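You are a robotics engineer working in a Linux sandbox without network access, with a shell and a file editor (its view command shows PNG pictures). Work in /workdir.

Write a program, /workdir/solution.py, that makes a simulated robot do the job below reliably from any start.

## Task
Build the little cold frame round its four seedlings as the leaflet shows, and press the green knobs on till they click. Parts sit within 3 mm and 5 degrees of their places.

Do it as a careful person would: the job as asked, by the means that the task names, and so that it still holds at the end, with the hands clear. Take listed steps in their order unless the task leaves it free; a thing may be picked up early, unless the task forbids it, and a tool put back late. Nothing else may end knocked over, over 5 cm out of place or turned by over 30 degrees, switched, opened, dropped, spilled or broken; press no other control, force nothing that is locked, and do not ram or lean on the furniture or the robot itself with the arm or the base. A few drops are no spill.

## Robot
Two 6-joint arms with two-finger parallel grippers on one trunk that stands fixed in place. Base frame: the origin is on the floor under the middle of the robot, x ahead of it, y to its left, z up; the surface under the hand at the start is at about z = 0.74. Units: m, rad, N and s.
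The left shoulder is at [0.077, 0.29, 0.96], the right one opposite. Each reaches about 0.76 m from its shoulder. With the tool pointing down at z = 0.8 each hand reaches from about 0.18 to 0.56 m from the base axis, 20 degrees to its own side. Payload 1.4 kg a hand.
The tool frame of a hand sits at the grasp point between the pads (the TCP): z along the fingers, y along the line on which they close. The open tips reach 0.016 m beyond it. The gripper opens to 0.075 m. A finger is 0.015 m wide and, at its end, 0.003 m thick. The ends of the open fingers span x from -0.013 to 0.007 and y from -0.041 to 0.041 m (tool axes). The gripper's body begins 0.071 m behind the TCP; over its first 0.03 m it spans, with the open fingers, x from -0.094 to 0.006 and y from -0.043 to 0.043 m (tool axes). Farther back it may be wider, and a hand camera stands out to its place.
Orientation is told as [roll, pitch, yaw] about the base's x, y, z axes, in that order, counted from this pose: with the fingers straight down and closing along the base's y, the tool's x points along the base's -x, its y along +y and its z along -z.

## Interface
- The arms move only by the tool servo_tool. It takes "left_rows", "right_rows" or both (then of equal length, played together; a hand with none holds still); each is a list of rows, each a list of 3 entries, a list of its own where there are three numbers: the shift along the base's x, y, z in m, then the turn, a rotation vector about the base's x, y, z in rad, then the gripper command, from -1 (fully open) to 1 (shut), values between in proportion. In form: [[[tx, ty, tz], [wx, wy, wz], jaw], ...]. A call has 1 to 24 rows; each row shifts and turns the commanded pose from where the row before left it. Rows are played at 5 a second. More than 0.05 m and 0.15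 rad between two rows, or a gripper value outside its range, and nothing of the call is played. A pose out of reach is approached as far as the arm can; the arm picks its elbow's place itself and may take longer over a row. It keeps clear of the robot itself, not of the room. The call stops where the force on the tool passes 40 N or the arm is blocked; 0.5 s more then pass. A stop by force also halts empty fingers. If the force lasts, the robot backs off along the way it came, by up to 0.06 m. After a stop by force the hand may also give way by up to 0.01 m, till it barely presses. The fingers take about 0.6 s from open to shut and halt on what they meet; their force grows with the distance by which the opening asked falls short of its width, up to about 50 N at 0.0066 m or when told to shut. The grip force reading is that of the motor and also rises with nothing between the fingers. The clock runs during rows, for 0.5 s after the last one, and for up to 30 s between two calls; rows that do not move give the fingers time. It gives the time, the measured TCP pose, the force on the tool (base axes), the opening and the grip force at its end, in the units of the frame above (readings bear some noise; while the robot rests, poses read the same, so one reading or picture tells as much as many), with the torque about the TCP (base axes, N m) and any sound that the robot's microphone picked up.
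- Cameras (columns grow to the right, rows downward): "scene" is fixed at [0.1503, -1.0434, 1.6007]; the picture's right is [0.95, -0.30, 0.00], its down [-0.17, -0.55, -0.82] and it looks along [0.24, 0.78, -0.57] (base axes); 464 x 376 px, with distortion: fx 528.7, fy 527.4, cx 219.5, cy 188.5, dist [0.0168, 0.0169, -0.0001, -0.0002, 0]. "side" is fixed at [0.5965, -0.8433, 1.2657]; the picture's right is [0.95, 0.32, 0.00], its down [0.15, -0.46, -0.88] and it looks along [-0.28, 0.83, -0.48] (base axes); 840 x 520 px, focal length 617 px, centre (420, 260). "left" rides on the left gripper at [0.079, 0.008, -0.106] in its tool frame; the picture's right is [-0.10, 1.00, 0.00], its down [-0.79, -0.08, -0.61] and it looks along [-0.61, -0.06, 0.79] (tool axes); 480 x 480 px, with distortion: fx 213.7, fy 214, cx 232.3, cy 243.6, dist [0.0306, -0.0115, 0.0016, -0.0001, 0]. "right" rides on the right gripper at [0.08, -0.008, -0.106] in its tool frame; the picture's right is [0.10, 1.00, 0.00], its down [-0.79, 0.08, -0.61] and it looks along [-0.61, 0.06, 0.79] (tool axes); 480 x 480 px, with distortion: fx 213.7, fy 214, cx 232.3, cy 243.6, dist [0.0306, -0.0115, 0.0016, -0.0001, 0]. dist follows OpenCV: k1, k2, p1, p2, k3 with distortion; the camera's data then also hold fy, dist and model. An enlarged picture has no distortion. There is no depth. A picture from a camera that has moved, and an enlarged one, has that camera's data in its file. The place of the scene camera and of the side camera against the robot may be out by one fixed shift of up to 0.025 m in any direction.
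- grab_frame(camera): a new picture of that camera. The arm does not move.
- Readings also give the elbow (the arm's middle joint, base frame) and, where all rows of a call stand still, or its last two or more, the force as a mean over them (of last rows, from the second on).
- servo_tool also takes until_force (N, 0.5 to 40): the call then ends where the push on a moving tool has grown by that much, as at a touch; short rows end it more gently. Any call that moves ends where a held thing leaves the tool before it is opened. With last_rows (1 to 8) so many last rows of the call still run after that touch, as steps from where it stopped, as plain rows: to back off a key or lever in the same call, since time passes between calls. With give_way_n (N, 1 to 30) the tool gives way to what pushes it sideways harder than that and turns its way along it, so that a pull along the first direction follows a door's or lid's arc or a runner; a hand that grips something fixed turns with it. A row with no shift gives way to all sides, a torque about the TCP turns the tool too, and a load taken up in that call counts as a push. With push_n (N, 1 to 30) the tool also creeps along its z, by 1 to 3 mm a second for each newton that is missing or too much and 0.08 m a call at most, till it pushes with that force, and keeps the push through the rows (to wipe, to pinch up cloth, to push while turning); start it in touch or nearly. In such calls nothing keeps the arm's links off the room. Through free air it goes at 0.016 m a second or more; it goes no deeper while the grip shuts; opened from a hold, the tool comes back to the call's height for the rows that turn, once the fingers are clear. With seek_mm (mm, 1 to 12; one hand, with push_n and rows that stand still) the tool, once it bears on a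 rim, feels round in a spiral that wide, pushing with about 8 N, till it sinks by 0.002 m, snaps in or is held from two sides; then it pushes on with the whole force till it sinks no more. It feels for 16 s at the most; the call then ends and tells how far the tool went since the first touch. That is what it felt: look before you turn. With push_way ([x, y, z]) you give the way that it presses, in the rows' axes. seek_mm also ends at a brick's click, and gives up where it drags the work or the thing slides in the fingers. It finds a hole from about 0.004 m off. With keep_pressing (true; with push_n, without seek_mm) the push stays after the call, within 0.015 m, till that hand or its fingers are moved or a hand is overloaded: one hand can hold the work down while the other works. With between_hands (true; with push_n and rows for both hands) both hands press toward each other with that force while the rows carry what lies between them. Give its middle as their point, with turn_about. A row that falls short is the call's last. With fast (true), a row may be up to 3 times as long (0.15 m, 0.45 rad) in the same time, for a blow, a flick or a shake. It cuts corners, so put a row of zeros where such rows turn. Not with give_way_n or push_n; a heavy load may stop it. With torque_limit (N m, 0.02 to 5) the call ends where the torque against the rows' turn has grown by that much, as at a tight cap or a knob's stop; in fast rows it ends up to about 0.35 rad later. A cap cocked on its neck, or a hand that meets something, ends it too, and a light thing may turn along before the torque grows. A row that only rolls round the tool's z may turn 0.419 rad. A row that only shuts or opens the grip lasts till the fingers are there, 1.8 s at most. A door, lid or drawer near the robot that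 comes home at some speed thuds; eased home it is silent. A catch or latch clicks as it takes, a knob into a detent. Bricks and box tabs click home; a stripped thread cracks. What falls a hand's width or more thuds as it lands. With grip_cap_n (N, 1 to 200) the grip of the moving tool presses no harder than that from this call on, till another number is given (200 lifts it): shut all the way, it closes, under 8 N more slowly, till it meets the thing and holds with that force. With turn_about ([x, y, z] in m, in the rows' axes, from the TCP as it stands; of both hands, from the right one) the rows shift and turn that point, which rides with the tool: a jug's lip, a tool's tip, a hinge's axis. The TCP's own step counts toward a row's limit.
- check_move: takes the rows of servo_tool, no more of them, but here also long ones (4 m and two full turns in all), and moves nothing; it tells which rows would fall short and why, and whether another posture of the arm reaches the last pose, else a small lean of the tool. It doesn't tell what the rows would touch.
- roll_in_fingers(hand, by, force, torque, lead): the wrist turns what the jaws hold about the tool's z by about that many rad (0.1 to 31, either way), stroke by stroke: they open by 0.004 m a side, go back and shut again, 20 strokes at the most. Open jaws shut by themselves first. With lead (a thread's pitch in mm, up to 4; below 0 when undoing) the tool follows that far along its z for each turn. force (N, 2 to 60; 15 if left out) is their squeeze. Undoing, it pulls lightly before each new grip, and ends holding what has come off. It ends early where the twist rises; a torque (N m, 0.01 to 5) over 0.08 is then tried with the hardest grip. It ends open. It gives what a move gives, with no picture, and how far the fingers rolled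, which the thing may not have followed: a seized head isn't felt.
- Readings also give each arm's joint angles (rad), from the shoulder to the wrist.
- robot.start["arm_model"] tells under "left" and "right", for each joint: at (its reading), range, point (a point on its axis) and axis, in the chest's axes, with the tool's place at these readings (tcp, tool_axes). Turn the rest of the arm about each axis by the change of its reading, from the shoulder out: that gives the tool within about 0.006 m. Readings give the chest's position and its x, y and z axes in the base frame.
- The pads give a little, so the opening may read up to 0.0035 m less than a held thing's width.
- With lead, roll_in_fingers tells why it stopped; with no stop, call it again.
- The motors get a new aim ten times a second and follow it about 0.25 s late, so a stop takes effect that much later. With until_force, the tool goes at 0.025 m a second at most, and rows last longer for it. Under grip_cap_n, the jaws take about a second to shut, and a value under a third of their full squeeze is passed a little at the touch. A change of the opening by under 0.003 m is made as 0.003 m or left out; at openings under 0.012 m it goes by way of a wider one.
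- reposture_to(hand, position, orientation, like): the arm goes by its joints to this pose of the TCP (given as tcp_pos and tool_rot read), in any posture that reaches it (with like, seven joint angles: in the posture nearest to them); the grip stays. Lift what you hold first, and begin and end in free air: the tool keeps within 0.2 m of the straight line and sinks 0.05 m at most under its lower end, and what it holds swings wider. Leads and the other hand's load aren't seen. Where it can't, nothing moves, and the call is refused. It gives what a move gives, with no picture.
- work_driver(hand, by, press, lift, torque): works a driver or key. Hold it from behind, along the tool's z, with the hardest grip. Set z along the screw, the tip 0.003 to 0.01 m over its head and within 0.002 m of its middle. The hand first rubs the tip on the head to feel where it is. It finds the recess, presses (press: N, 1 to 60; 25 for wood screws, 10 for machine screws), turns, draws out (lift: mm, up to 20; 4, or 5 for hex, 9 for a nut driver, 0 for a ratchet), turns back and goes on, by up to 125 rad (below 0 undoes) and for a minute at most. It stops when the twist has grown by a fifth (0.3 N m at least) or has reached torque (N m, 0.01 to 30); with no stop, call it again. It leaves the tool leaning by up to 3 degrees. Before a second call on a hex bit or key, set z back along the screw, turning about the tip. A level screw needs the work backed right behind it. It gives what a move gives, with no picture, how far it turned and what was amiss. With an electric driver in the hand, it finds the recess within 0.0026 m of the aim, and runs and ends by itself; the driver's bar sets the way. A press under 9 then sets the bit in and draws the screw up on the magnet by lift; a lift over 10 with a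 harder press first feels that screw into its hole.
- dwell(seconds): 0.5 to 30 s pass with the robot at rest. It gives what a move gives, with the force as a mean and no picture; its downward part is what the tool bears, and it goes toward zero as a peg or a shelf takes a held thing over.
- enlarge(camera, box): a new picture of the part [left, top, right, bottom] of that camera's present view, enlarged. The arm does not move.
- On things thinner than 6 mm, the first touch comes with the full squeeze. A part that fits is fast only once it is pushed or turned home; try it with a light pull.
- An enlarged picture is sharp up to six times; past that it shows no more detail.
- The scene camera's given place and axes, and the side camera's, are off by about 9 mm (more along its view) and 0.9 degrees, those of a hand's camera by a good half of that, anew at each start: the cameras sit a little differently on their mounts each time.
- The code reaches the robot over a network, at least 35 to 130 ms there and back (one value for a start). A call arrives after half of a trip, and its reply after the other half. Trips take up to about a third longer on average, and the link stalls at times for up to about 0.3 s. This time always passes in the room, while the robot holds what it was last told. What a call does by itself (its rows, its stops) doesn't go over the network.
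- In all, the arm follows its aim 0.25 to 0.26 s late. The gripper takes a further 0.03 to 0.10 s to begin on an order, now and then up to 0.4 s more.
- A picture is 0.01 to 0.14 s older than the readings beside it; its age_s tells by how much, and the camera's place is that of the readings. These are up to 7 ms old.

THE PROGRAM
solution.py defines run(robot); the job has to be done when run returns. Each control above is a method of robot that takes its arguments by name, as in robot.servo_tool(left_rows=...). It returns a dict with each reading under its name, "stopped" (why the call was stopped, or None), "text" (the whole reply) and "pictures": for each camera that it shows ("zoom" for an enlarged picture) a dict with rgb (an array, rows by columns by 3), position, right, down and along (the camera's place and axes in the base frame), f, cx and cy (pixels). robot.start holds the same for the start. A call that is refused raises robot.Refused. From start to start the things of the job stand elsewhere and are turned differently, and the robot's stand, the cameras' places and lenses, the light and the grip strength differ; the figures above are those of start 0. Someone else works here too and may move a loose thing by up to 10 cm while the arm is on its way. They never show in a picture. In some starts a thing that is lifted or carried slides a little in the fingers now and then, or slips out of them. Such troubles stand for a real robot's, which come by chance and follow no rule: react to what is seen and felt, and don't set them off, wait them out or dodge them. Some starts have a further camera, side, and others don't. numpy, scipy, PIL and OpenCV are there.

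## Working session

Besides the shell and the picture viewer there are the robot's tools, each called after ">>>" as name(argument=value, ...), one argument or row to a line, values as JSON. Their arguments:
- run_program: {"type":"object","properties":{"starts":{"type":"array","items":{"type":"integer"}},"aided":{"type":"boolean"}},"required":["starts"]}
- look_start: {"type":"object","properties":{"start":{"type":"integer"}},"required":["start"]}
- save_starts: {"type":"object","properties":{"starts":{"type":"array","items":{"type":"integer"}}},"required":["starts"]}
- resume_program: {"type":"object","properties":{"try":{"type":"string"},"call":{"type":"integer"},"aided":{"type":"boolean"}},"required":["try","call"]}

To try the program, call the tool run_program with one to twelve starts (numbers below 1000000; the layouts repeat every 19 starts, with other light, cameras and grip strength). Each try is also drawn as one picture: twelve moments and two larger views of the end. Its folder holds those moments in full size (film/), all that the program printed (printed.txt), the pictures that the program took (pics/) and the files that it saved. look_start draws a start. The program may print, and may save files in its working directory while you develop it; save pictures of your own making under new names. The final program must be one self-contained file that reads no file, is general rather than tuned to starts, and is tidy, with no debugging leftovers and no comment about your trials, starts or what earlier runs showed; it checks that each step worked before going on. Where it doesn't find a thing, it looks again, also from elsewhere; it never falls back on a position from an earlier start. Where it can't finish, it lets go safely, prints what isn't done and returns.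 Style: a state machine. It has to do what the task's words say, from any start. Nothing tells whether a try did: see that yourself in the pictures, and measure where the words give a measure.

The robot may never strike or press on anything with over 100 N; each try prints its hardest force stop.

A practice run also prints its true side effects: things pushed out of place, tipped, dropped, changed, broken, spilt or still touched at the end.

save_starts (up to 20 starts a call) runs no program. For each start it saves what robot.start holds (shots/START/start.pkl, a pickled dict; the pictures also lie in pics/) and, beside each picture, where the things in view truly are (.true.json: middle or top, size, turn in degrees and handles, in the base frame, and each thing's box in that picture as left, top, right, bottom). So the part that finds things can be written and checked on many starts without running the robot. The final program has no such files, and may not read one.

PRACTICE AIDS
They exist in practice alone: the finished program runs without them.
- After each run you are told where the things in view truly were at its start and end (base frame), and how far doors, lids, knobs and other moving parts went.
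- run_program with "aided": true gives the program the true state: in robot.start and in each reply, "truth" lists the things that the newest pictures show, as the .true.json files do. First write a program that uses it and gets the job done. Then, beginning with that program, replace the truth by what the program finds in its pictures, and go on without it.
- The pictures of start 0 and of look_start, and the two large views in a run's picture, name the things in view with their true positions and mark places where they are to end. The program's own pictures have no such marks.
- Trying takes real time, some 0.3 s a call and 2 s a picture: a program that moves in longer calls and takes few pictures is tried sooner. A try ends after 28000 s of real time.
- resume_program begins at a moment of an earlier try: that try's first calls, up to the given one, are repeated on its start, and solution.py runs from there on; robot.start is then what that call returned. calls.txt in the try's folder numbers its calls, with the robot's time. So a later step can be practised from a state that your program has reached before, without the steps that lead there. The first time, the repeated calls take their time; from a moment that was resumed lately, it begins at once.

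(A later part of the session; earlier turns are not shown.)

```bash
cd /workdir; ls; du -sh /workdir; ls runs | tail -20; wc -l src/*.py; cat dev/suffix.py
```

```text
dev
pics
runs
shots
solution.py
src
src_052
src_058
start0
view
4.0G	/workdir
052_start121
052_start122
052_start124
052_start130
052_start131
052_start132
052_start133
052_start99
058_start134
058_start135
058_start136
058_start137
058_start138
058_start139
058_start140
058_start141
058_start142
058_start143
058_start144
058_start145
    91 src/a_geometry.py
   303 src/b_shapes.py
   278 src/c_vision.py
   335 src/d_arm.py
   395 src/e_bench.py
   429 src/f_plan.py
   526 src/g_job.py
  2357 total


# ---- development harness ----
import os, pickle, time, sys, builtins, traceback, json, resource
np.set_printoptions(precision=2, suppress=True, linewidth=190)
DEV = dict(n=0, k=0, clock=0.0, out=None, fits=[], job=None)


def trace(*a):
    if DEV['out']:
        print('%4d %6.1f' % (DEV['n'], DEV['clock']), *a, file=DEV['out'], flush=True)


class Recorder:
    def __init__(self, robot):
        self.r, self.start, self.Refused = robot, robot.start, robot.Refused

    def __getattr__(self, name):
        def call(**kw):
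            drop = DEV.get('drop')
            if drop and name == 'servo_tool' and drop[0].name + '_rows' in kw and drop[1] in [f.name for f in traceback.extract_stack()]:
                key, DEV['drop'] = drop[0].name + '_rows', None
                k = int(drop[2] * max(len(kw[key]) - 2, 0))
                rows = kw[key][:k] + [[r[0], r[1], 1 - 2 * (HANDLING[drop[0].held.kind].width + 0.012) / OPEN] for r in kw[key][k:k + 2]]
                self.r.servo_tool(**{key: rows})
                reply = self.r.servo_tool(**{key: [[[0, 0, 0], [0, 0, 0], rows[-1][2]]] * 2 + [[[0, 0, 0], [0, 0, 0], 1]] * 3})
                reply['stopped'] = 'test: the held thing left the tool'
                DEV['n'] += 1
            else:
                reply = getattr(self.r, name)(**kw)
            DEV['n'] += 1
            DEV['clock'] = reply.get('clock', DEV['clock'])
            if name != 'enlarge':
                h = 'left' if 'left_rows' in kw else 'right'
                odd = [l for l in reply['text'].split('\n') if not l.startswith(('left', 'right', 'chest', 'clock', 'truth', 'stopped', 'heard'))] + [(k, reply[k]) for k in reply if not k.startswith(('left', 'right', 'chest', 'clock', 'truth', 'stopped', 'text', 'pictures'))]
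                opts = {k: v for k, v in kw.items() if not k.endswith('rows')}
                if opts or reply['stopped'] or odd or DEV.get('all') or sys._getframe(3).f_code.co_name in ('grip', 'bear'):
                    trace('   ', h[0], len(kw.get(h + '_rows', [])), 'rows', opts, 'at', (np.array(reply[h + '_tcp_pos']) * 1000).round(1).tolist(), 'F', reply[h + '_wrist_force'],
                          'w %.1f' % (reply[h + '_width'] * 1000), 'g', reply[h + '_grasp_force'], (reply['stopped'] or '')[:75], odd or '')
            return reply
        return call


def overlay(view, things, others=(), scale=1):
    im = cv2.resize((view.rgb * (0.7 + 0.3 * view.clear[..., None])).astype(np.uint8), None, fx=scale, fy=scale, interpolation=cv2.INTER_CUBIC)
    for k, t in enumerate(things):
        e = visible_edges(t, view, [o for o in others if o.kind != t.kind or norm(o.pose[:3, 3] - t.pose[:3, 3]) > .012])
        if len(e):
            for p in view.project(carry(t.pose, e[:, :3]))[0]:
                cv2.circle(im, tuple(np.clip((p + .5) * scale * 8 - 4, -1e5, 1e5).astype(int)), 5, (255, 0, 255) if k == 0 else (0, 90, 255), -1, cv2.LINE_AA, 3)
    return im


class Saver(pickle.Pickler):
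    def persistent_id(self, o):
        if isinstance(o, Recorder): return ('robot',)
        if isinstance(o, Trouble): return ('trouble', str(o), getattr(o, 'thing', None))
        if isinstance(o, Shape):
            for k, s in [*SHAPES.items(), ('finger', FINGER), ('palm', PALM), ('unseen', UNSEEN.shape), ('stand', STAND.shape)]:
                if s is o: return ('shape', k)
        if isinstance(o, type) and o.__name__ in globals() and globals()[o.__name__] is o: return ('class', o.__name__)
        if isinstance(o, np.ndarray) and o.ndim == 2 and o.shape[1] == 6 and len(o) > 3000: return ('none',)
        if isinstance(o, np.ndarray) and o.ndim >= 2 and o.shape[:2] == (480, 480) and o.dtype == np.float32 and o.ndim == 3: return ('none',)
        if isinstance(o, dict) and 'leaf' in o and 'pale' in o: return ('none',)


class Loader(pickle.Unpickler):
    robot = None
    def persistent_load(self, p):
        if p[0] == 'robot': return self.robot
        if p[0] == 'trouble': return Trouble(p[1], p[2])
        if p[0] == 'shape': return {**SHAPES, 'finger': FINGER, 'palm': PALM, 'unseen': UNSEEN.shape, 'stand': STAND.shape}[p[1]]
        if p == ('class', 'Lost'): return lambda *a: Lost.__new__(Lost, *a)
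        if p[0] == 'class': return globals()[p[1]]


def load(path, robot=None):
    l = Loader(open(path, 'rb')); l.robot = robot
    return l.load()


def instrument():
    global fit
    plain = fit
    def logged(freedoms, things, views, others=(), **kw):
        who = sys._getframe(1).f_code.co_name
        k = 1
        while who in ('observe', 'match', '<listcomp>'): k += 1; who = sys._getframe(k).f_code.co_name
        quiet = who in ('sight_base', 'spot', 'sight_fingers', 'best_fit', '<lambda>')
        before = [n.offset for n in freedoms]
        if not quiet:
            DEV['k'] += 1
            with open('fits/%04d.pkl' % DEV['k'], 'wb') as f: Saver(f).dump((freedoms, things, views, list(others)))
        shares = plain(freedoms, things, views, others, **kw)
        if not quiet:
            moved = ['%s %.1f/%.1f' % (getattr(n, 'kind', 'hand')[:5], norm(untwist(inverse(b) @ n.offset)[:3]) * 1000, norm(untwist(inverse(b) @ n.offset)[3:]) / DEG) for n, b in zip(freedoms, before)]
            trace('  fit', DEV['k'], who, things[0].kind, shares, *moved)
            cv2.imwrite('fits/%04d.jpg' % DEV['k'], np.hstack([overlay(v, things, others) for v in views[:3]])[..., ::-1])
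        return shares
    fit = logged
    global best_fit
    plain_best = best_fit
    def logged_best(node, starts, freedoms, things, views, others, *a):
        k = 1
        while (who := sys._getframe(k).f_code.co_name) in ('observe', 'match'): k += 1
        before = inverse(views[0].pose) @ things[0].pose
        if who == 'examine':
            DEV['k'] += 1
            with open('fits/%04d.pkl' % DEV['k'], 'wb') as f: Saver(f).dump((freedoms, things, views, list(others)))
        shares = plain_best(node, starts, freedoms, things, views, others, *a)
        d = untwist(inverse(before) @ inverse(views[0].pose) @ things[0].pose)
        if who in ('examine', 'find_again') or norm(d[:3]) > .003 or norm(d[3:]) > .05:
            if who != 'examine': DEV['k'] += 1
            trace('  JUMP', DEV['k'], who, things[0].kind, shares, '%.1f/%.1f' % (norm(d[:3]) * 1000, norm(d[3:]) / DEG), things[0].pose[:3, 3] * 1000, things[0].pose[:3, 2])
            cv2.imwrite('fits/%04d.jpg' % DEV['k'], np.hstack([overlay(v, things, others) for v in views[:3]])[..., ::-1])
        return shares
    best_fit = logged_best
    def wrap(name):
        method = getattr(Job, name)
        def state(self):
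            m = self.move
            trace('STATE', name, *(['mem', resource.getrusage(resource.RUSAGE_SELF).ru_maxrss >> 10] if name == 'choose' else []), *([m.arm.name, m.thing.kind, m.thing.pose[:3, 3] * 1000, 'to', m.seat and (m.seat.pose[:3, 3] * 1000).round(), 'tilt %.0f' % (180 - lean(m.grasp) / DEG)] if name == 'grasp' else []))
            with open('snaps/%d.pkl' % DEV['n'], 'wb') as f: Saver(f).dump((name, DEV['n'], self))
            if name == 'choose' and self.seats and any(k in STOP_AFTER and not self.free_seats(k) and self.unchecked[0][-1] != k for k in self.seats): return None
            if name == 'carry' and m.seat in self.seats[m.thing.kind]:
                n = len(self.seats[m.thing.kind]) - len(self.free_seats(m.thing.kind))
                rng = np.random.default_rng()
                if n in DROPS.get(m.thing.kind, []):
                    DROPS[m.thing.kind].remove(n)
                    DEV['drop'] = (m.arm, 'travel' if rng.random() < .8 else 'align', rng.random())
            try: return method(self)
            except Trouble as t:
                trace('TROUBLE', t); print(DEV['n'], name, 'trouble:', t); raise
        state.__name__ = name
        setattr(Job, name, state)
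    for name in STATES:
        if hasattr(Job, name): wrap(name)
    def after(name, note):
        method = getattr(Job, name)
        def noted(self, *a, **k):
            r = method(self, *a, **k); note(self, r, *a); return r
        setattr(Job, name, noted)
    def note_measure(self, r, *a):
        t = self.move.thing; e = step_between(self.goal.pose, t.pose)
        trace('      off', e[:3] * 1000, e[3:] / DEG, 'miss %.1f' % (level_miss(t, self.goal.pose) * 1000))
    after('measure', note_measure)
    def note_travel(self, r, arm, joints):
        d = norm((arm.hand.pose - arm.frames(joints)[3])[:3, 3])
        if not r or d > .025: trace('  TRAVEL', arm.name, sys._getframe(2).f_code.co_name, r, 'short %.0f' % (d * 1000))
    after('travel', note_travel)
    after('park', lambda self, r, arm: sys._getframe(2).f_code.co_name == 'travel' and trace('  PARK by travel', arm.name, r, bool(arm.held)))
    glide = Arm.glide
    def noted_glide(self, steps, **k):
        a = self.frames(self.joints)[3]; r = glide(self, steps, **k)
        with open('glides.txt', 'a') as f: print(DEV['n'], self.side, int(bool(r)), *np.round(np.array(steps)[-1] * 1000, 2), *np.round(step_between(a, self.frames(self.joints)[3]) * 1000, 2), file=f)
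        return r
    Arm.glide = noted_glide
    def note_cal(self, r, sightings, tips):
        trace('  calibrate', r.round(1), self.base.pose[:2, 3] * 1000)
        pickle.dump(([(a.name, q, s) for a, q, s in sightings], {a.name: t for a, t in tips.items()}, {a.name: a.given_mount for a in self.arms}), open('cal.pkl', 'wb'))
    after('calibrate', note_cal)
    seek = Job.seek
    def noted_seek(self, thing, views, others):
        with open('fits/seek%d.pkl' % DEV['n'], 'wb') as f: Saver(f).dump((self, thing, views, others))
        r = seek(self, thing, views, others)
        trace('  seek', thing.kind, r, thing.pose[:3, 3] * 1000, 'lean %.0f' % (lean(thing.pose) / DEG), bool(thing.parent)); return r
    Job.seek = noted_seek
    take = Spots.take_best
    def noted_take(self, *a):
        r = take(self, *a); trace('  green', r[0] * 1000, '%.2f' % r[1]); return r
    Spots.take_best = noted_take
    after('spot', lambda self, r, kind, *a: trace('  spot', kind, [(t.pose[:2, 3] * 1000).round().tolist() for t in self.all(kind)]))


STATES = 'wake survey choose grasp slide carry insert press release verify recover lay_down inspect give_up finish'.split()
STOP_AFTER, RESUME, AT, DROPS = [], None, None, {}


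def run(robot):
    os.makedirs('fits', exist_ok=True); os.makedirs('snaps', exist_ok=True)
    DEV['out'] = open('trace.txt', 'w'); t0 = time.time()
    instrument()
    robot = Recorder(robot)
    if RESUME:
        name, DEV['n'], job = load(RESUME, robot)
        for arm in job.arms:
            if not hasattr(arm, 'first_joints'): arm.errors[GIVE] -= USUAL_GIVE; arm.first_joints = None
            errors, arm.errors = arm.errors, 0 * arm.errors
            arm.postures = arm.sample_postures(); arm.errors = errors
        for k, v in dict(origin=None, anchor=None, troubles=[], surveys=1, surveyed=True, unpressed=[], failures=[], shifts=collections.Counter(), grooves=collections.defaultdict(float), lost=[], clicked={s for s in job.seats.get('knob', []) if s.part}, put_aside=set(), ways_home={}, table=None, unchecked=[u for u in [['pot'], ['pot', 'post'], ['lid']] if not job.seats or job.free_seats(u[-1])]).items():
            job.__dict__.setdefault(k, v)
        for a in job.arms: a.__dict__.setdefault('heard', ''); a.hand.__dict__.setdefault('doubt', Hand(a.hand.pose, a.joints[2]).doubt)
        if job.table is None and job.all('leaflet'): job.outline_table()
        job.wake = getattr(job, AT or name)
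    else:
        job = Job(robot)
    DEV['job'] = job
    try:
        job.run()
    except Exception:
        traceback.print_exc(file=sys.stdout, limit=-4)
    print('done', {k: sum(s.part is not None for s in v) for k, v in job.seats.items()}, 'cpu %.0f mem %d' % (time.process_time(), resource.getrusage(resource.RUSAGE_SELF).ru_maxrss >> 10))
```

```bash
cd /workdir; cat src/g_job.py
```

```text
from f_plan import *

# ----------------------------------------------------------------------------
# The job, as a state machine: each state is a method that returns the next one.
# ----------------------------------------------------------------------------

SETBACKS, PRESSES = 10, 3


class Lost(Trouble):
    """A thing is not where it should be."""

    def __init__(self, thing):
        super().__init__(f'the {thing.kind} is not where it should be', thing)


def is_flat(thing):
    return thing.kind not in ('pot', 'knob', 'lid')


def grip_doubt(thing, size=1.0):
    """How a held thing may lie otherwise between the pads."""
    sway = 0.2 if is_flat(thing) else size
    return spread(2 * size, 0.25, 2 * size, sway, 2 * size, sway, about=inverse(thing.offset))


def seat_doubt(thing):
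    """How a thing may stand otherwise where it has been put."""
    return spread(1, 1, 1, 1, 1, 1 * bool(thing.shape.symmetry))


def straighten(thing):
    """A flat thing lies flat between the pads: takes the rest out of its offset in the hand."""
    if is_flat(thing):
        tool = inverse(thing.offset)
        axis = np.eye(3)[abs(tool[:3, 1]).argmax()]
        axis *= axis @ tool[:3, 1] / abs(axis @ tool[:3, 1])
        thing.offset = inverse(stepped(tool, [*-axis * (axis @ tool[:3, 3]), *np.cross(tool[:3, 1], axis)]))


def off_middle(thing, offset, grasp):
    """How far a thing at this offset in the hand lies from the middle between the pads."""
    return Thing(thing.kind, offset).mark()[1] if thing.kind == 'knob' else (offset @ grasp)[1, 3]


def foot_misses(thing, goal):
    """For the corners of the thing's foot: the way from where they would be at the goal to where they are."""
    corners = np.vstack(thing.shape.solids)
    foot = corners[corners[:, 2] < corners[:, 2].min() + 1 * MM] * ((1, 1, 1) if thing.shape.symmetry else (0, 0, 1))
    return carry(thing.pose, foot) - carry(goal, foot)


def level_miss(thing, goal):
    return norm(foot_misses(thing, goal)[:, :2]).max()


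def sits_on(thing, seat):
    """Whether the thing is in its seat, turned any of the ways that look alike."""
    off, symmetry = inverse(seat.pose) @ thing.pose, thing.shape.symmetry or 1e-6
    turned = (heading(off) + symmetry / 2) % symmetry - symmetry / 2
    return norm(off[:3, 3]) < 3 * MM and np.hypot(lean(off), turned) < 5 * DEG


def has_clicked(arm):
    return 'snap' in arm.heard or 'click' in arm.heard


class Job(Planner):
    def __init__(self, robot):
        super().__init__(robot)
        self.move, self.origin, self.goal, self.anchor = None, None, None, None
        self.troubles, self.surveys, self.surveyed, self.lost = [], 0, False, []
        self.unpressed, self.clicked = [], set()
        self.unchecked = [['pot'], ['pot', 'post'], ['lid']]

    def run(self):
        state = self.wake
        while state:
            try:
                state = state()
            except Trouble as trouble:
                self.troubles.append(trouble)
                state = self.recover if len(self.troubles) <= SETBACKS else self.give_up

    # Before the building.

    def wake(self):
        """Calibrates each arm by looking at the base from many postures."""
        self.park_both()
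        sightings, tips, misfits, self.base = [], {}, np.zeros(0), None
        for arm in self.arms:
            self.find_base(arm)
            for count, _ in enumerate(self.tour(arm, self.varied_postures(arm, 7 + len(self.troubles)))):
                if arm not in tips and (seen := self.sight_fingers(arm)) is not None:
                    tips[arm] = seen
                view = self.look(arm, self.base.corners(), 25)
                pose = self.sight_base(view)
                if pose is not None:
                    pose = pose @ turn('z', np.pi * (pose[:2, 0] @ self.base.pose[:2, 0] < 0))
                    sightings.append((arm, arm.read_joints(), inverse(view.pose) @ pose))
                if sightings and (count == 1 or count >= 6):
                    misfits = self.calibrate(sightings, tips)
            self.park(arm)
        if len(tips) < 2 or (misfits < 6).sum() < 0.8 * max(14, len(misfits)):
            raise Trouble('the arms are not calibrated')
        self.things.append(self.base)
        self.lay_out_seats()
        return self.survey

    def half_table(self, arm):
        return grid(np.arange(0.24, 0.8, 0.04), np.arange(-0.1, 0.6, 0.04) * -arm.side, [TABLE])

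    def find_base(self, arm):
        middle = grid(np.arange(0.3, 0.6, 0.04), np.arange(-0.15, 0.3, 0.04), [TABLE])
        for _ in self.tour(arm, self.cover(arm, middle, 3 + len(self.troubles))):
            pose = self.sight_base(self.look(arm))
            if pose is not None:
                self.base = self.base or Thing('base', upright(pose, TABLE + BOARD * MM))
                return
        raise Trouble('the base is not to be seen')

    def survey(self):
        """Finds whatever is not known yet, and the holders anew. Each survey looks from more places than the last."""
        self.surveys += 1
        self.park_both()
        views = []
        for arm in self.arms:
            arm.opening = 0.0
            views += [self.look(arm) for _ in self.tour(arm, self.cover(arm, self.half_table(arm), min(3 + self.surveys, 7)))]
            self.park(arm)
        for holder in [self.base] + self.racks():
            self.find_again(holder, views)
        for kind in GREENS:
            spots = Spots(kind, views)
            self.lost += [thing for thing in self.loose(kind) if thing not in self.lost and spots.votes(thing.mark()[None]) < Spots.LEAST]
        for kind in self.missing():
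            self.spot(kind, views)
        if self.missing():
            raise Trouble(f'a {self.missing()[0]} is not to be seen')
        for rack in self.racks():
            if len(self.riders(rack)) > 1:
                self.check_rack(rack)
        if self.table is None:
            self.outline_table()
        for thing in list(self.lost):
            if self.seek(thing, views, [other for other in self.things if other not in self.lost]):
                self.lost.remove(thing)
        if self.lost:
            raise Trouble(f'a {self.lost[0].kind} is not to be found')
        self.surveyed = True
        return self.choose

    # One part after another.

    def choose(self):
        self.move = None
        if not self.surveyed:
            return self.survey
        if any('pop' in arm.heard for arm in self.arms):
            self.unpressed = [seat for seat in self.seats['knob'] if seat.part]
        for arm in self.arms:
            arm.heard = ''
        kind = next((kind for kind in self.seats if self.free_seats(kind)), None)
        if self.unpressed:
            self.move = self.plan_press(self.unpressed[0])
        elif self.unchecked and not any(map(self.free_seats, self.unchecked[0])):
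            return self.inspect
        elif kind:
            self.move = (self.plan_righting() or self.plan_freeing() or self.plan_slide(kind) or self.plan_clearing()
                         or self.plan_move(kind) or kind == 'knob' and self.plan_fetch())
            if not self.move:
                raise Trouble(f'no grasp gets a {kind} to its place', self.loose(kind)[0])
        return self.grasp if self.move else self.finish

    def reach(self, arm, tool, rise):
        """Takes the hand to a height above the tool pose."""
        postures = arm.posture(shift(z=np.array([0, rise])) @ tool)[0]
        self.make_way(arm, postures)
        if not self.travel(arm, postures[1]):
            raise Trouble(f'the {arm.name} arm finds no clear way')

    def observe(self, arms, thing, freedom, holder, points, sure):
        return self.match([self.look(arm, points, 25) for arm in arms], thing, freedom, holder, sure)

    def sight(self, arms, thing, size=1.0):
        """Measures a thing that stands on the table or in its holder. Tells whether it is there."""
        return self.observe(arms, thing, size * holder_doubt(thing), thing.parent, thing.corners(), CERTAIN * (size >= 1))[0] >= FOUND

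    def close_in(self):
        """Takes the open hand round the thing. A knob's lean hardly shows, so there the hand only follows its head."""
        arm, thing, grasp, _ = self.move
        planned, lift, eyes = Thing(thing.kind, standing(thing.pose)), HANDLING[thing.kind].lift, [arm]

        def tool():
            return (shift(*thing.mark() - planned.mark()) @ planned.pose if thing.kind == 'knob' else standing(thing.pose)) @ grasp

        self.reach(arm, tool(), lift)
        if not self.sight(eyes, thing):
            eyes.append(self.other(arm))
            self.watch(eyes[1], thing.corners(), 40 * DEG, past=self.riders(self.base))
            if not self.sight(eyes, thing):
                raise Lost(thing)
            self.reach(arm, tool(), lift)
        for _ in range(3):
            arm.bring(tool(), until_force=12)
            self.sight(eyes, thing, 0.4)
            miss = norm((tool() - arm.hand.pose)[:3, 3] * (1, 1, 0.7))
            if miss < 1.8 * MM:
                return
        if miss > 6 * MM:
            raise Trouble(f'the {arm.name} hand does not get round the {thing.kind}', thing)

    def grasp(self):
        arm, thing, grasp, seat = self.move
        handling = handling_at(thing.kind, thing.pose) if seat else HANDLING[thing.kind]
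        arm.opening = handling.opening + 2 * abs(off_middle(thing, inverse(grasp), grasp))
        self.close_in()
        offset = inverse(arm.hand.pose) @ thing.pose
        arm.grip(0.0, grip_cap_n=HANDLING[thing.kind].squeeze)
        self.check_hold(arm, thing)
        if seat and not isinstance(seat, Seat):
            return self.slide
        if seat in self.unpressed:
            self.anchor = arm.hand.pose
            return self.press
        self.origin, lift = Seat(thing.kind, standing(thing.offset), thing.parent), self.lift(thing)
        thing.parent, thing.offset = arm.hand, shift(y=-off_middle(thing, offset, grasp)) @ offset
        arm.held = thing
        self.unseat(thing)
        stop = arm.glide([[0, 0, height, 0, 0, 0] for height in np.linspace(0, lift, int(lift / 0.04) + 2)[1:]])
        if stop:
            raise Trouble(f'the lift of the {thing.kind} was stopped: {stop}')
        return self.carry if seat else self.lay_down

    def lay_down(self):
        """Lays a fetched knob down in the open, and has the table surveyed for how it lies."""
        self.go_aside()
        self.let_go(*self.move[:2])
        self.lost, self.surveyed = [self.move.thing], False
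        return self.choose

    def slide(self):
        arm, handle, _, goal = self.move
        holder = handle.parent or handle
        start, home = holder.pose, self.home(holder)
        self.shifts[holder] += 1
        poses = stepped(start, np.linspace(0, 1, 11)[1:, None] * step_between(start, goal.pose))
        arm.glide(step_between(arm.hand.pose, poses @ inverse(start) @ arm.hand.pose))
        holder.offset = poses[-2]
        arm.grip(HANDLING[handle.kind].opening)
        arm.rise(HANDLING[handle.kind].lift)
        try:
            if holder is not self.base:
                self.check_rack(holder)
            elif not self.sight([arm], holder, 1.5):
                raise Lost(holder)
        finally:
            self.ways_home[holder] = inverse(holder.pose) @ home
        return self.choose

    def holds(self, arm, thing):
        """Whether the fingers are on the thing. One that is carried may have slid till they hold a narrower part of it."""
        width = HANDLING[thing.kind].width
        return max(1.5 * MM, (0.5 if arm.held else 0.8) * width - 0.5 * MM) < arm.read('width') < width + 2 * MM

    def check_hold(self, arm, thing):
        if not self.holds(arm, thing):
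            raise Lost(thing)

    def turn_costs(self, seat, turns):
        """What it costs to bring the part to the seat as it is held, for each of the ways to turn it there."""
        arm, thing = self.move[:2]
        opening = HANDLING[thing.kind].width + 2 * RELEASE_GAP
        return rate(arm, seat.pose @ turns @ inverse(thing.offset), seat.hover, opening, self.fixtures(thing), 0.1)

    def best_turn(self, seat):
        """How to turn the held part at the seat, or None if the arm can't bring it there."""
        handling = HANDLING[self.move.thing.kind]
        turns = turn('z', np.array(handling.turns) * 2 * np.pi / handling.grasps.shape[1])
        costs = self.turn_costs(seat, turns)
        return Node(turns[costs.argmin()], seat) if np.isfinite(costs.min()) else None

    def carry(self):
        arm, thing, _, seat = self.move
        self.check_hold(arm, thing)
        straighten(thing)
        self.observe([arm], thing, grip_doubt(thing), None, thing.corners(), FOUND)
        self.goal = self.best_turn(seat)
        if not self.goal:
            raise Trouble(f'the {thing.kind} can not be brought to its place as it is held')
        self.reach(arm, self.goal.pose @ inverse(thing.offset), seat.hover)
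        if seat.parent:
            self.watch(self.other(arm), self.scene_points(), 35 * DEG)
        return self.insert

    def scene_points(self):
        """Corners of a box around the seat and the part that hangs over it."""
        thing, seat = self.move.thing, self.move.seat
        corners = np.vstack(thing.shape.solids)
        half = np.maximum(abs(corners[:, :2]).max(0) + 0.012, 0.055 if thing.kind == 'knob' else 0.04)
        return carry(self.goal.pose, block(*half, (-0.01, seat.entry + min(corners[:, 2].max(), 0.05))))

    def measure(self, size=1.0):
        """Measures the part against its seat, with the cameras of both hands. Gives its matching share."""
        arm, thing, _, seat = self.move
        if arm.held:
            self.check_hold(arm, thing)
            straighten(thing)
        freedom = grip_doubt(thing, size) if arm.held else seat_doubt(thing)
        points = np.vstack([self.scene_points(), thing.corners()])
        sure = (CERTAIN if size >= 1 else CONFIRMED) if arm.held else 0.0
        share, holder_share = self.observe(self.arms if seat.parent else [arm], thing, freedom, seat.parent, points, sure)
        if seat.parent and holder_share < FOUND:
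            raise Lost(seat.parent)
        return share

    def align(self, offset, tolerance):
        """Brings the held part to an offset from its seat."""
        arm, thing, _, seat = self.move
        for attempt in range(7):
            goal = offset @ self.goal.pose
            poised = norm((thing.pose - goal)[:3, 2]) < 3 * DEG and abs((thing.pose - goal)[2, 3]) < 2 * MM
            if poised and level_miss(thing, goal) < tolerance * (1 + 0.1 * attempt):
                return
            arm.bring(goal @ inverse(thing.offset), until_force=10)
            self.measure(0.5)

    def height(self):
        """How far the part's foot is above its seat, at the highest."""
        return foot_misses(self.move.thing, self.goal.pose)[:, 2].max()

    def lower(self):
        """Lets the part down, at first only into the mouth of its seat. Tells whether it has gone all the way; else it is raised again.

        A part that is held up makes the soft wrist swerve. A hand that merely trails its command is sent on.
        """
        arm, thing, _, seat = self.move
        self.anchor, orders = arm.hand.pose, []
        home, mouth = HANDLING[thing.kind].home, max(seat.entry - 7 * MM, -3 * MM)
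        inside = max(mouth, 0) + 4.5 * MM

        def sink(level, force):
            orders.append(self.height() - level)
            return arm.rise(-orders[-1], until_force=force), norm((arm.hand.pose - self.anchor)[:2, 3])

        stop, swerve = sink(mouth, 8)
        if self.height() > inside and swerve < 1.6 * MM and arm.load() < 4:
            stop, swerve = sink(mouth, 8)
        if not stop and 1 * MM < self.height() < inside and swerve < 3 * MM:
            sink(-3 * MM, 8)
        self.measure(0.7)
        if home < self.height() < seat.entry - 3 * MM and level_miss(thing, self.goal.pose) < 4.5 * MM:
            sink(-3 * MM, 10)
            self.measure(0.7)
        if has_clicked(arm) or self.height() < home and level_miss(thing, self.goal.pose) < 9 * MM:
            return True
        arm.rise(min(sum(orders), seat.entry + 18 * MM - self.height()) + 2 * MM)
        return False

    def aim(self, attempt):
        """Where to try the seat: each time a little farther from where the cameras have it.

        A knob that meets its peg swerves the way that the fingers point, so it is aimed short.
        """
        ahead = self.move.arm.hand.pose[:2, 2] * (self.move.thing.kind == 'knob')
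        aside = 0.3 * max(attempt - 1, 0) * np.array([np.cos(2.4 * attempt), np.sin(2.4 * attempt)]) - 3 * min(norm(ahead), 0.6) * ahead
        return shift(*aside * MM, self.move.seat.entry + 3 * MM)

    def insert(self):
        """Tries the seat till the part goes in."""
        arm, thing, _, seat = self.move
        self.measure()
        if 'pane' in thing.kind:
            self.align(shift(z=seat.hover), 1.5 * MM)
        for attempt in range(9):
            self.align(self.aim(attempt), 1.0 * MM if seat.parent and thing.kind != 'pot' else 1.4 * MM)
            if self.lower():
                return self.press if seat in self.seats['knob'] and not thing.leans() else self.release
            if attempt % 3 == 2 and seat.parent:
                self.watch(self.other(arm), self.scene_points(), 35 * DEG, anew=True)
            self.measure()
            if np.isinf(self.turn_costs(seat, self.goal.offset[None])):
                break
        raise Trouble(f'the {thing.kind} does not go in')

    def press(self):
        """Pushes the knob down, harder and harder, till it clicks. One that has clicked before may stay silent."""
        arm, seat = self.move.arm, self.move.seat
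        for force in (6, 11, 16, 20, 24, 27, 30, 33, 35, 35):
            if has_clicked(arm) or arm.bear(force, self.anchor):
                break
        for _ in range(5):
            if arm.load() > 3:
                arm.bear(1, self.anchor)
        if has_clicked(arm):
            self.clicked.add(seat)
            self.unpressed = [other for other in self.unpressed if other is not seat]
        elif seat in self.unpressed:
            self.unpressed.remove(seat)
            self.failures.append(self.move)
        return self.release

    def release(self):
        arm, thing, _, seat = self.move
        arm.grip(HANDLING[thing.kind].width + 2 * RELEASE_GAP)
        arm.held = None
        thing.ride(seat.parent)
        arm.rise(min(seat.hover, 0.06))
        return self.choose if seat.part is thing else self.verify

    def verify(self):
        """Checks that the part stays where it was put, from further places before it is taken to be amiss."""
        arm, thing, _, seat = self.move
        final, seen = seat in self.seats[thing.kind], False
        for elevation in (None, 55, 35):
            if elevation:
                self.watch(arm, self.scene_points(), elevation * DEG, anew=True)
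            thing.offset = seat.offset @ self.goal.offset
            seen = self.measure() >= CONFIRMED
            if seen and (not final or thing.kind == 'knob' or sits_on(thing, seat)):
                break
        else:
            raise Trouble(f'the {thing.kind} is not in its place') if seen else Lost(thing)
        if not final:
            self.put_aside.add(thing)
            return self.choose
        if thing.kind == 'knob' and seat not in self.clicked:
            self.unpressed += [seat] * PRESSES
        seat.part = thing
        if thing.kind == 'frame':
            self.top_out(seat)
        return self.choose

    def inspect(self):
        """Looks a finished step over with both hands. A part that has come out of its place is put in anew."""
        seats = [seat for kind in self.unchecked[0] for seat in self.seats[kind]]
        points = np.vstack([seats[0].parent.corners()] + [seat.part.corners()[::8] for seat in seats])
        for elevation, anew in ((45, False), (65, True)):
            for arm in self.arms:
                self.watch(arm, points, elevation * DEG, anew)
            views = [self.look(arm, points, 25) for arm in self.arms]
            shares = [self.match(views, seat.part, seat_doubt(seat.part), seat.parent)[0] for seat in seats]
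            seats = [seat for seat, share in zip(seats, shares) if share < CONFIRMED or not sits_on(seat.part, seat)]
            if not seats:
                self.unchecked.pop(0)
                return self.choose
        thing = seats[0].part
        self.unseat(thing)
        raise Lost(thing)

    # Setbacks, and the end.

    def refuge(self):
        """Where to put the held part down: as near as can be to where it came from, and not where that has failed."""
        thing = self.move.thing
        failed = [move.seat.pose for move in self.failures if move.thing is thing and move.seat]

        def effort(stop):
            return norm((stop.pose - self.origin.pose)[:3, 3]) + any(norm((stop.pose - pose)[:3, 3]) < 0.01 for pose in failed)

        return next(filter(self.best_turn, sorted([self.origin] + self.stops(thing), key=effort)[:40]), None)

    def go_aside(self):
        """Takes the held part over a free place on the table, as upright as the hand can hold it there."""
        arm, thing = self.move[:2]
        x, y, costs = np.reshape([(*stop.pose[:2, 3], stop.cost) for stop in self.table_stops(thing)[::3]], (-1, 3)).T
        tools = hand_pose(np.c_[x, y, 0 * x], np.arctan2(y + 0.3 * arm.side, x), np.array(TILTS)[:, None] * DEG)
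        tools = shift(z=TABLE - carry(tools @ thing.offset, np.vstack(thing.shape.solids))[..., 2].min(-1)) @ tools
        costs = costs + lean(tools @ thing.offset) / (5 * DEG) + rate(arm, tools, 0.04, HANDLING[thing.kind].opening, self.fixtures(thing))
        if np.isfinite(costs).any():
            self.reach(arm, tools.reshape(-1, 4, 4)[costs.argmin()], 0.04)

    def recover(self):
        """Frees the hand, putting a held part down, and has the table surveyed anew."""
        lost, self.surveyed = [self.troubles[-1].thing], False
        if not self.seats:
            return self.wake
        if self.move:
            arm, thing, _, seat = self.move
            self.failures.append(self.move)
            near_seat = seat and norm((thing.pose - seat.pose)[:2, 3]) < 0.02
            arm.grip(arm.opening)
            if arm.held and self.holds(arm, thing):
                if near_seat:
                    arm.rise(np.clip(seat.pose[2, 3] + seat.hover - thing.pose[2, 3], 0, seat.hover))
                refuge = seat and self.refuge()
                if refuge:
                    self.move = self.move._replace(seat=refuge)
                    return self.carry
                self.go_aside()
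            elif arm.held and near_seat:
                return self.release
            lost += [thing] * bool(arm.held)
            self.let_go(arm, thing)
        self.lost = [thing for thing in self.loose(*SEATS) if thing in self.lost + lost]
        return self.choose

    def let_go(self, arm, thing):
        """Opens the hand and takes it clear. A part that it still holds is first let down till it rests."""
        handling = HANDLING[thing.kind]
        if arm.held:
            if self.holds(arm, thing):
                arm.rise(TABLE - 3 * MM - thing.corners()[:, 2].min(), until_force=6)
            arm.held, thing.parent, thing.offset = None, self.origin.parent, self.origin.offset
        arm.grip(handling.opening)
        arm.rise(np.clip(0.96 - arm.hand.pose[2, 3], 0, handling.lift))

    def give_up(self):
        print(f'Stopped, since {self.troubles[-1]}.')
        if self.move:
            self.let_go(*self.move[:2])
        return self.finish

    def finish(self):
        """Takes the hands clear, and tells what is left to do."""
        self.park_both()
        left = [f'{len(self.free_seats(kind))} x {kind}' for kind in self.seats if self.free_seats(kind)]
        if self.unpressed or any(seat.part and seat not in self.clicked for seat in self.seats.get('knob', [])):
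            left.append('a knob may be loose')
        if left or not self.seats:
            print(f'Not done: {", ".join(left) or "all of it"}.')
        return None


def run(robot):
    Job(robot).run()
```

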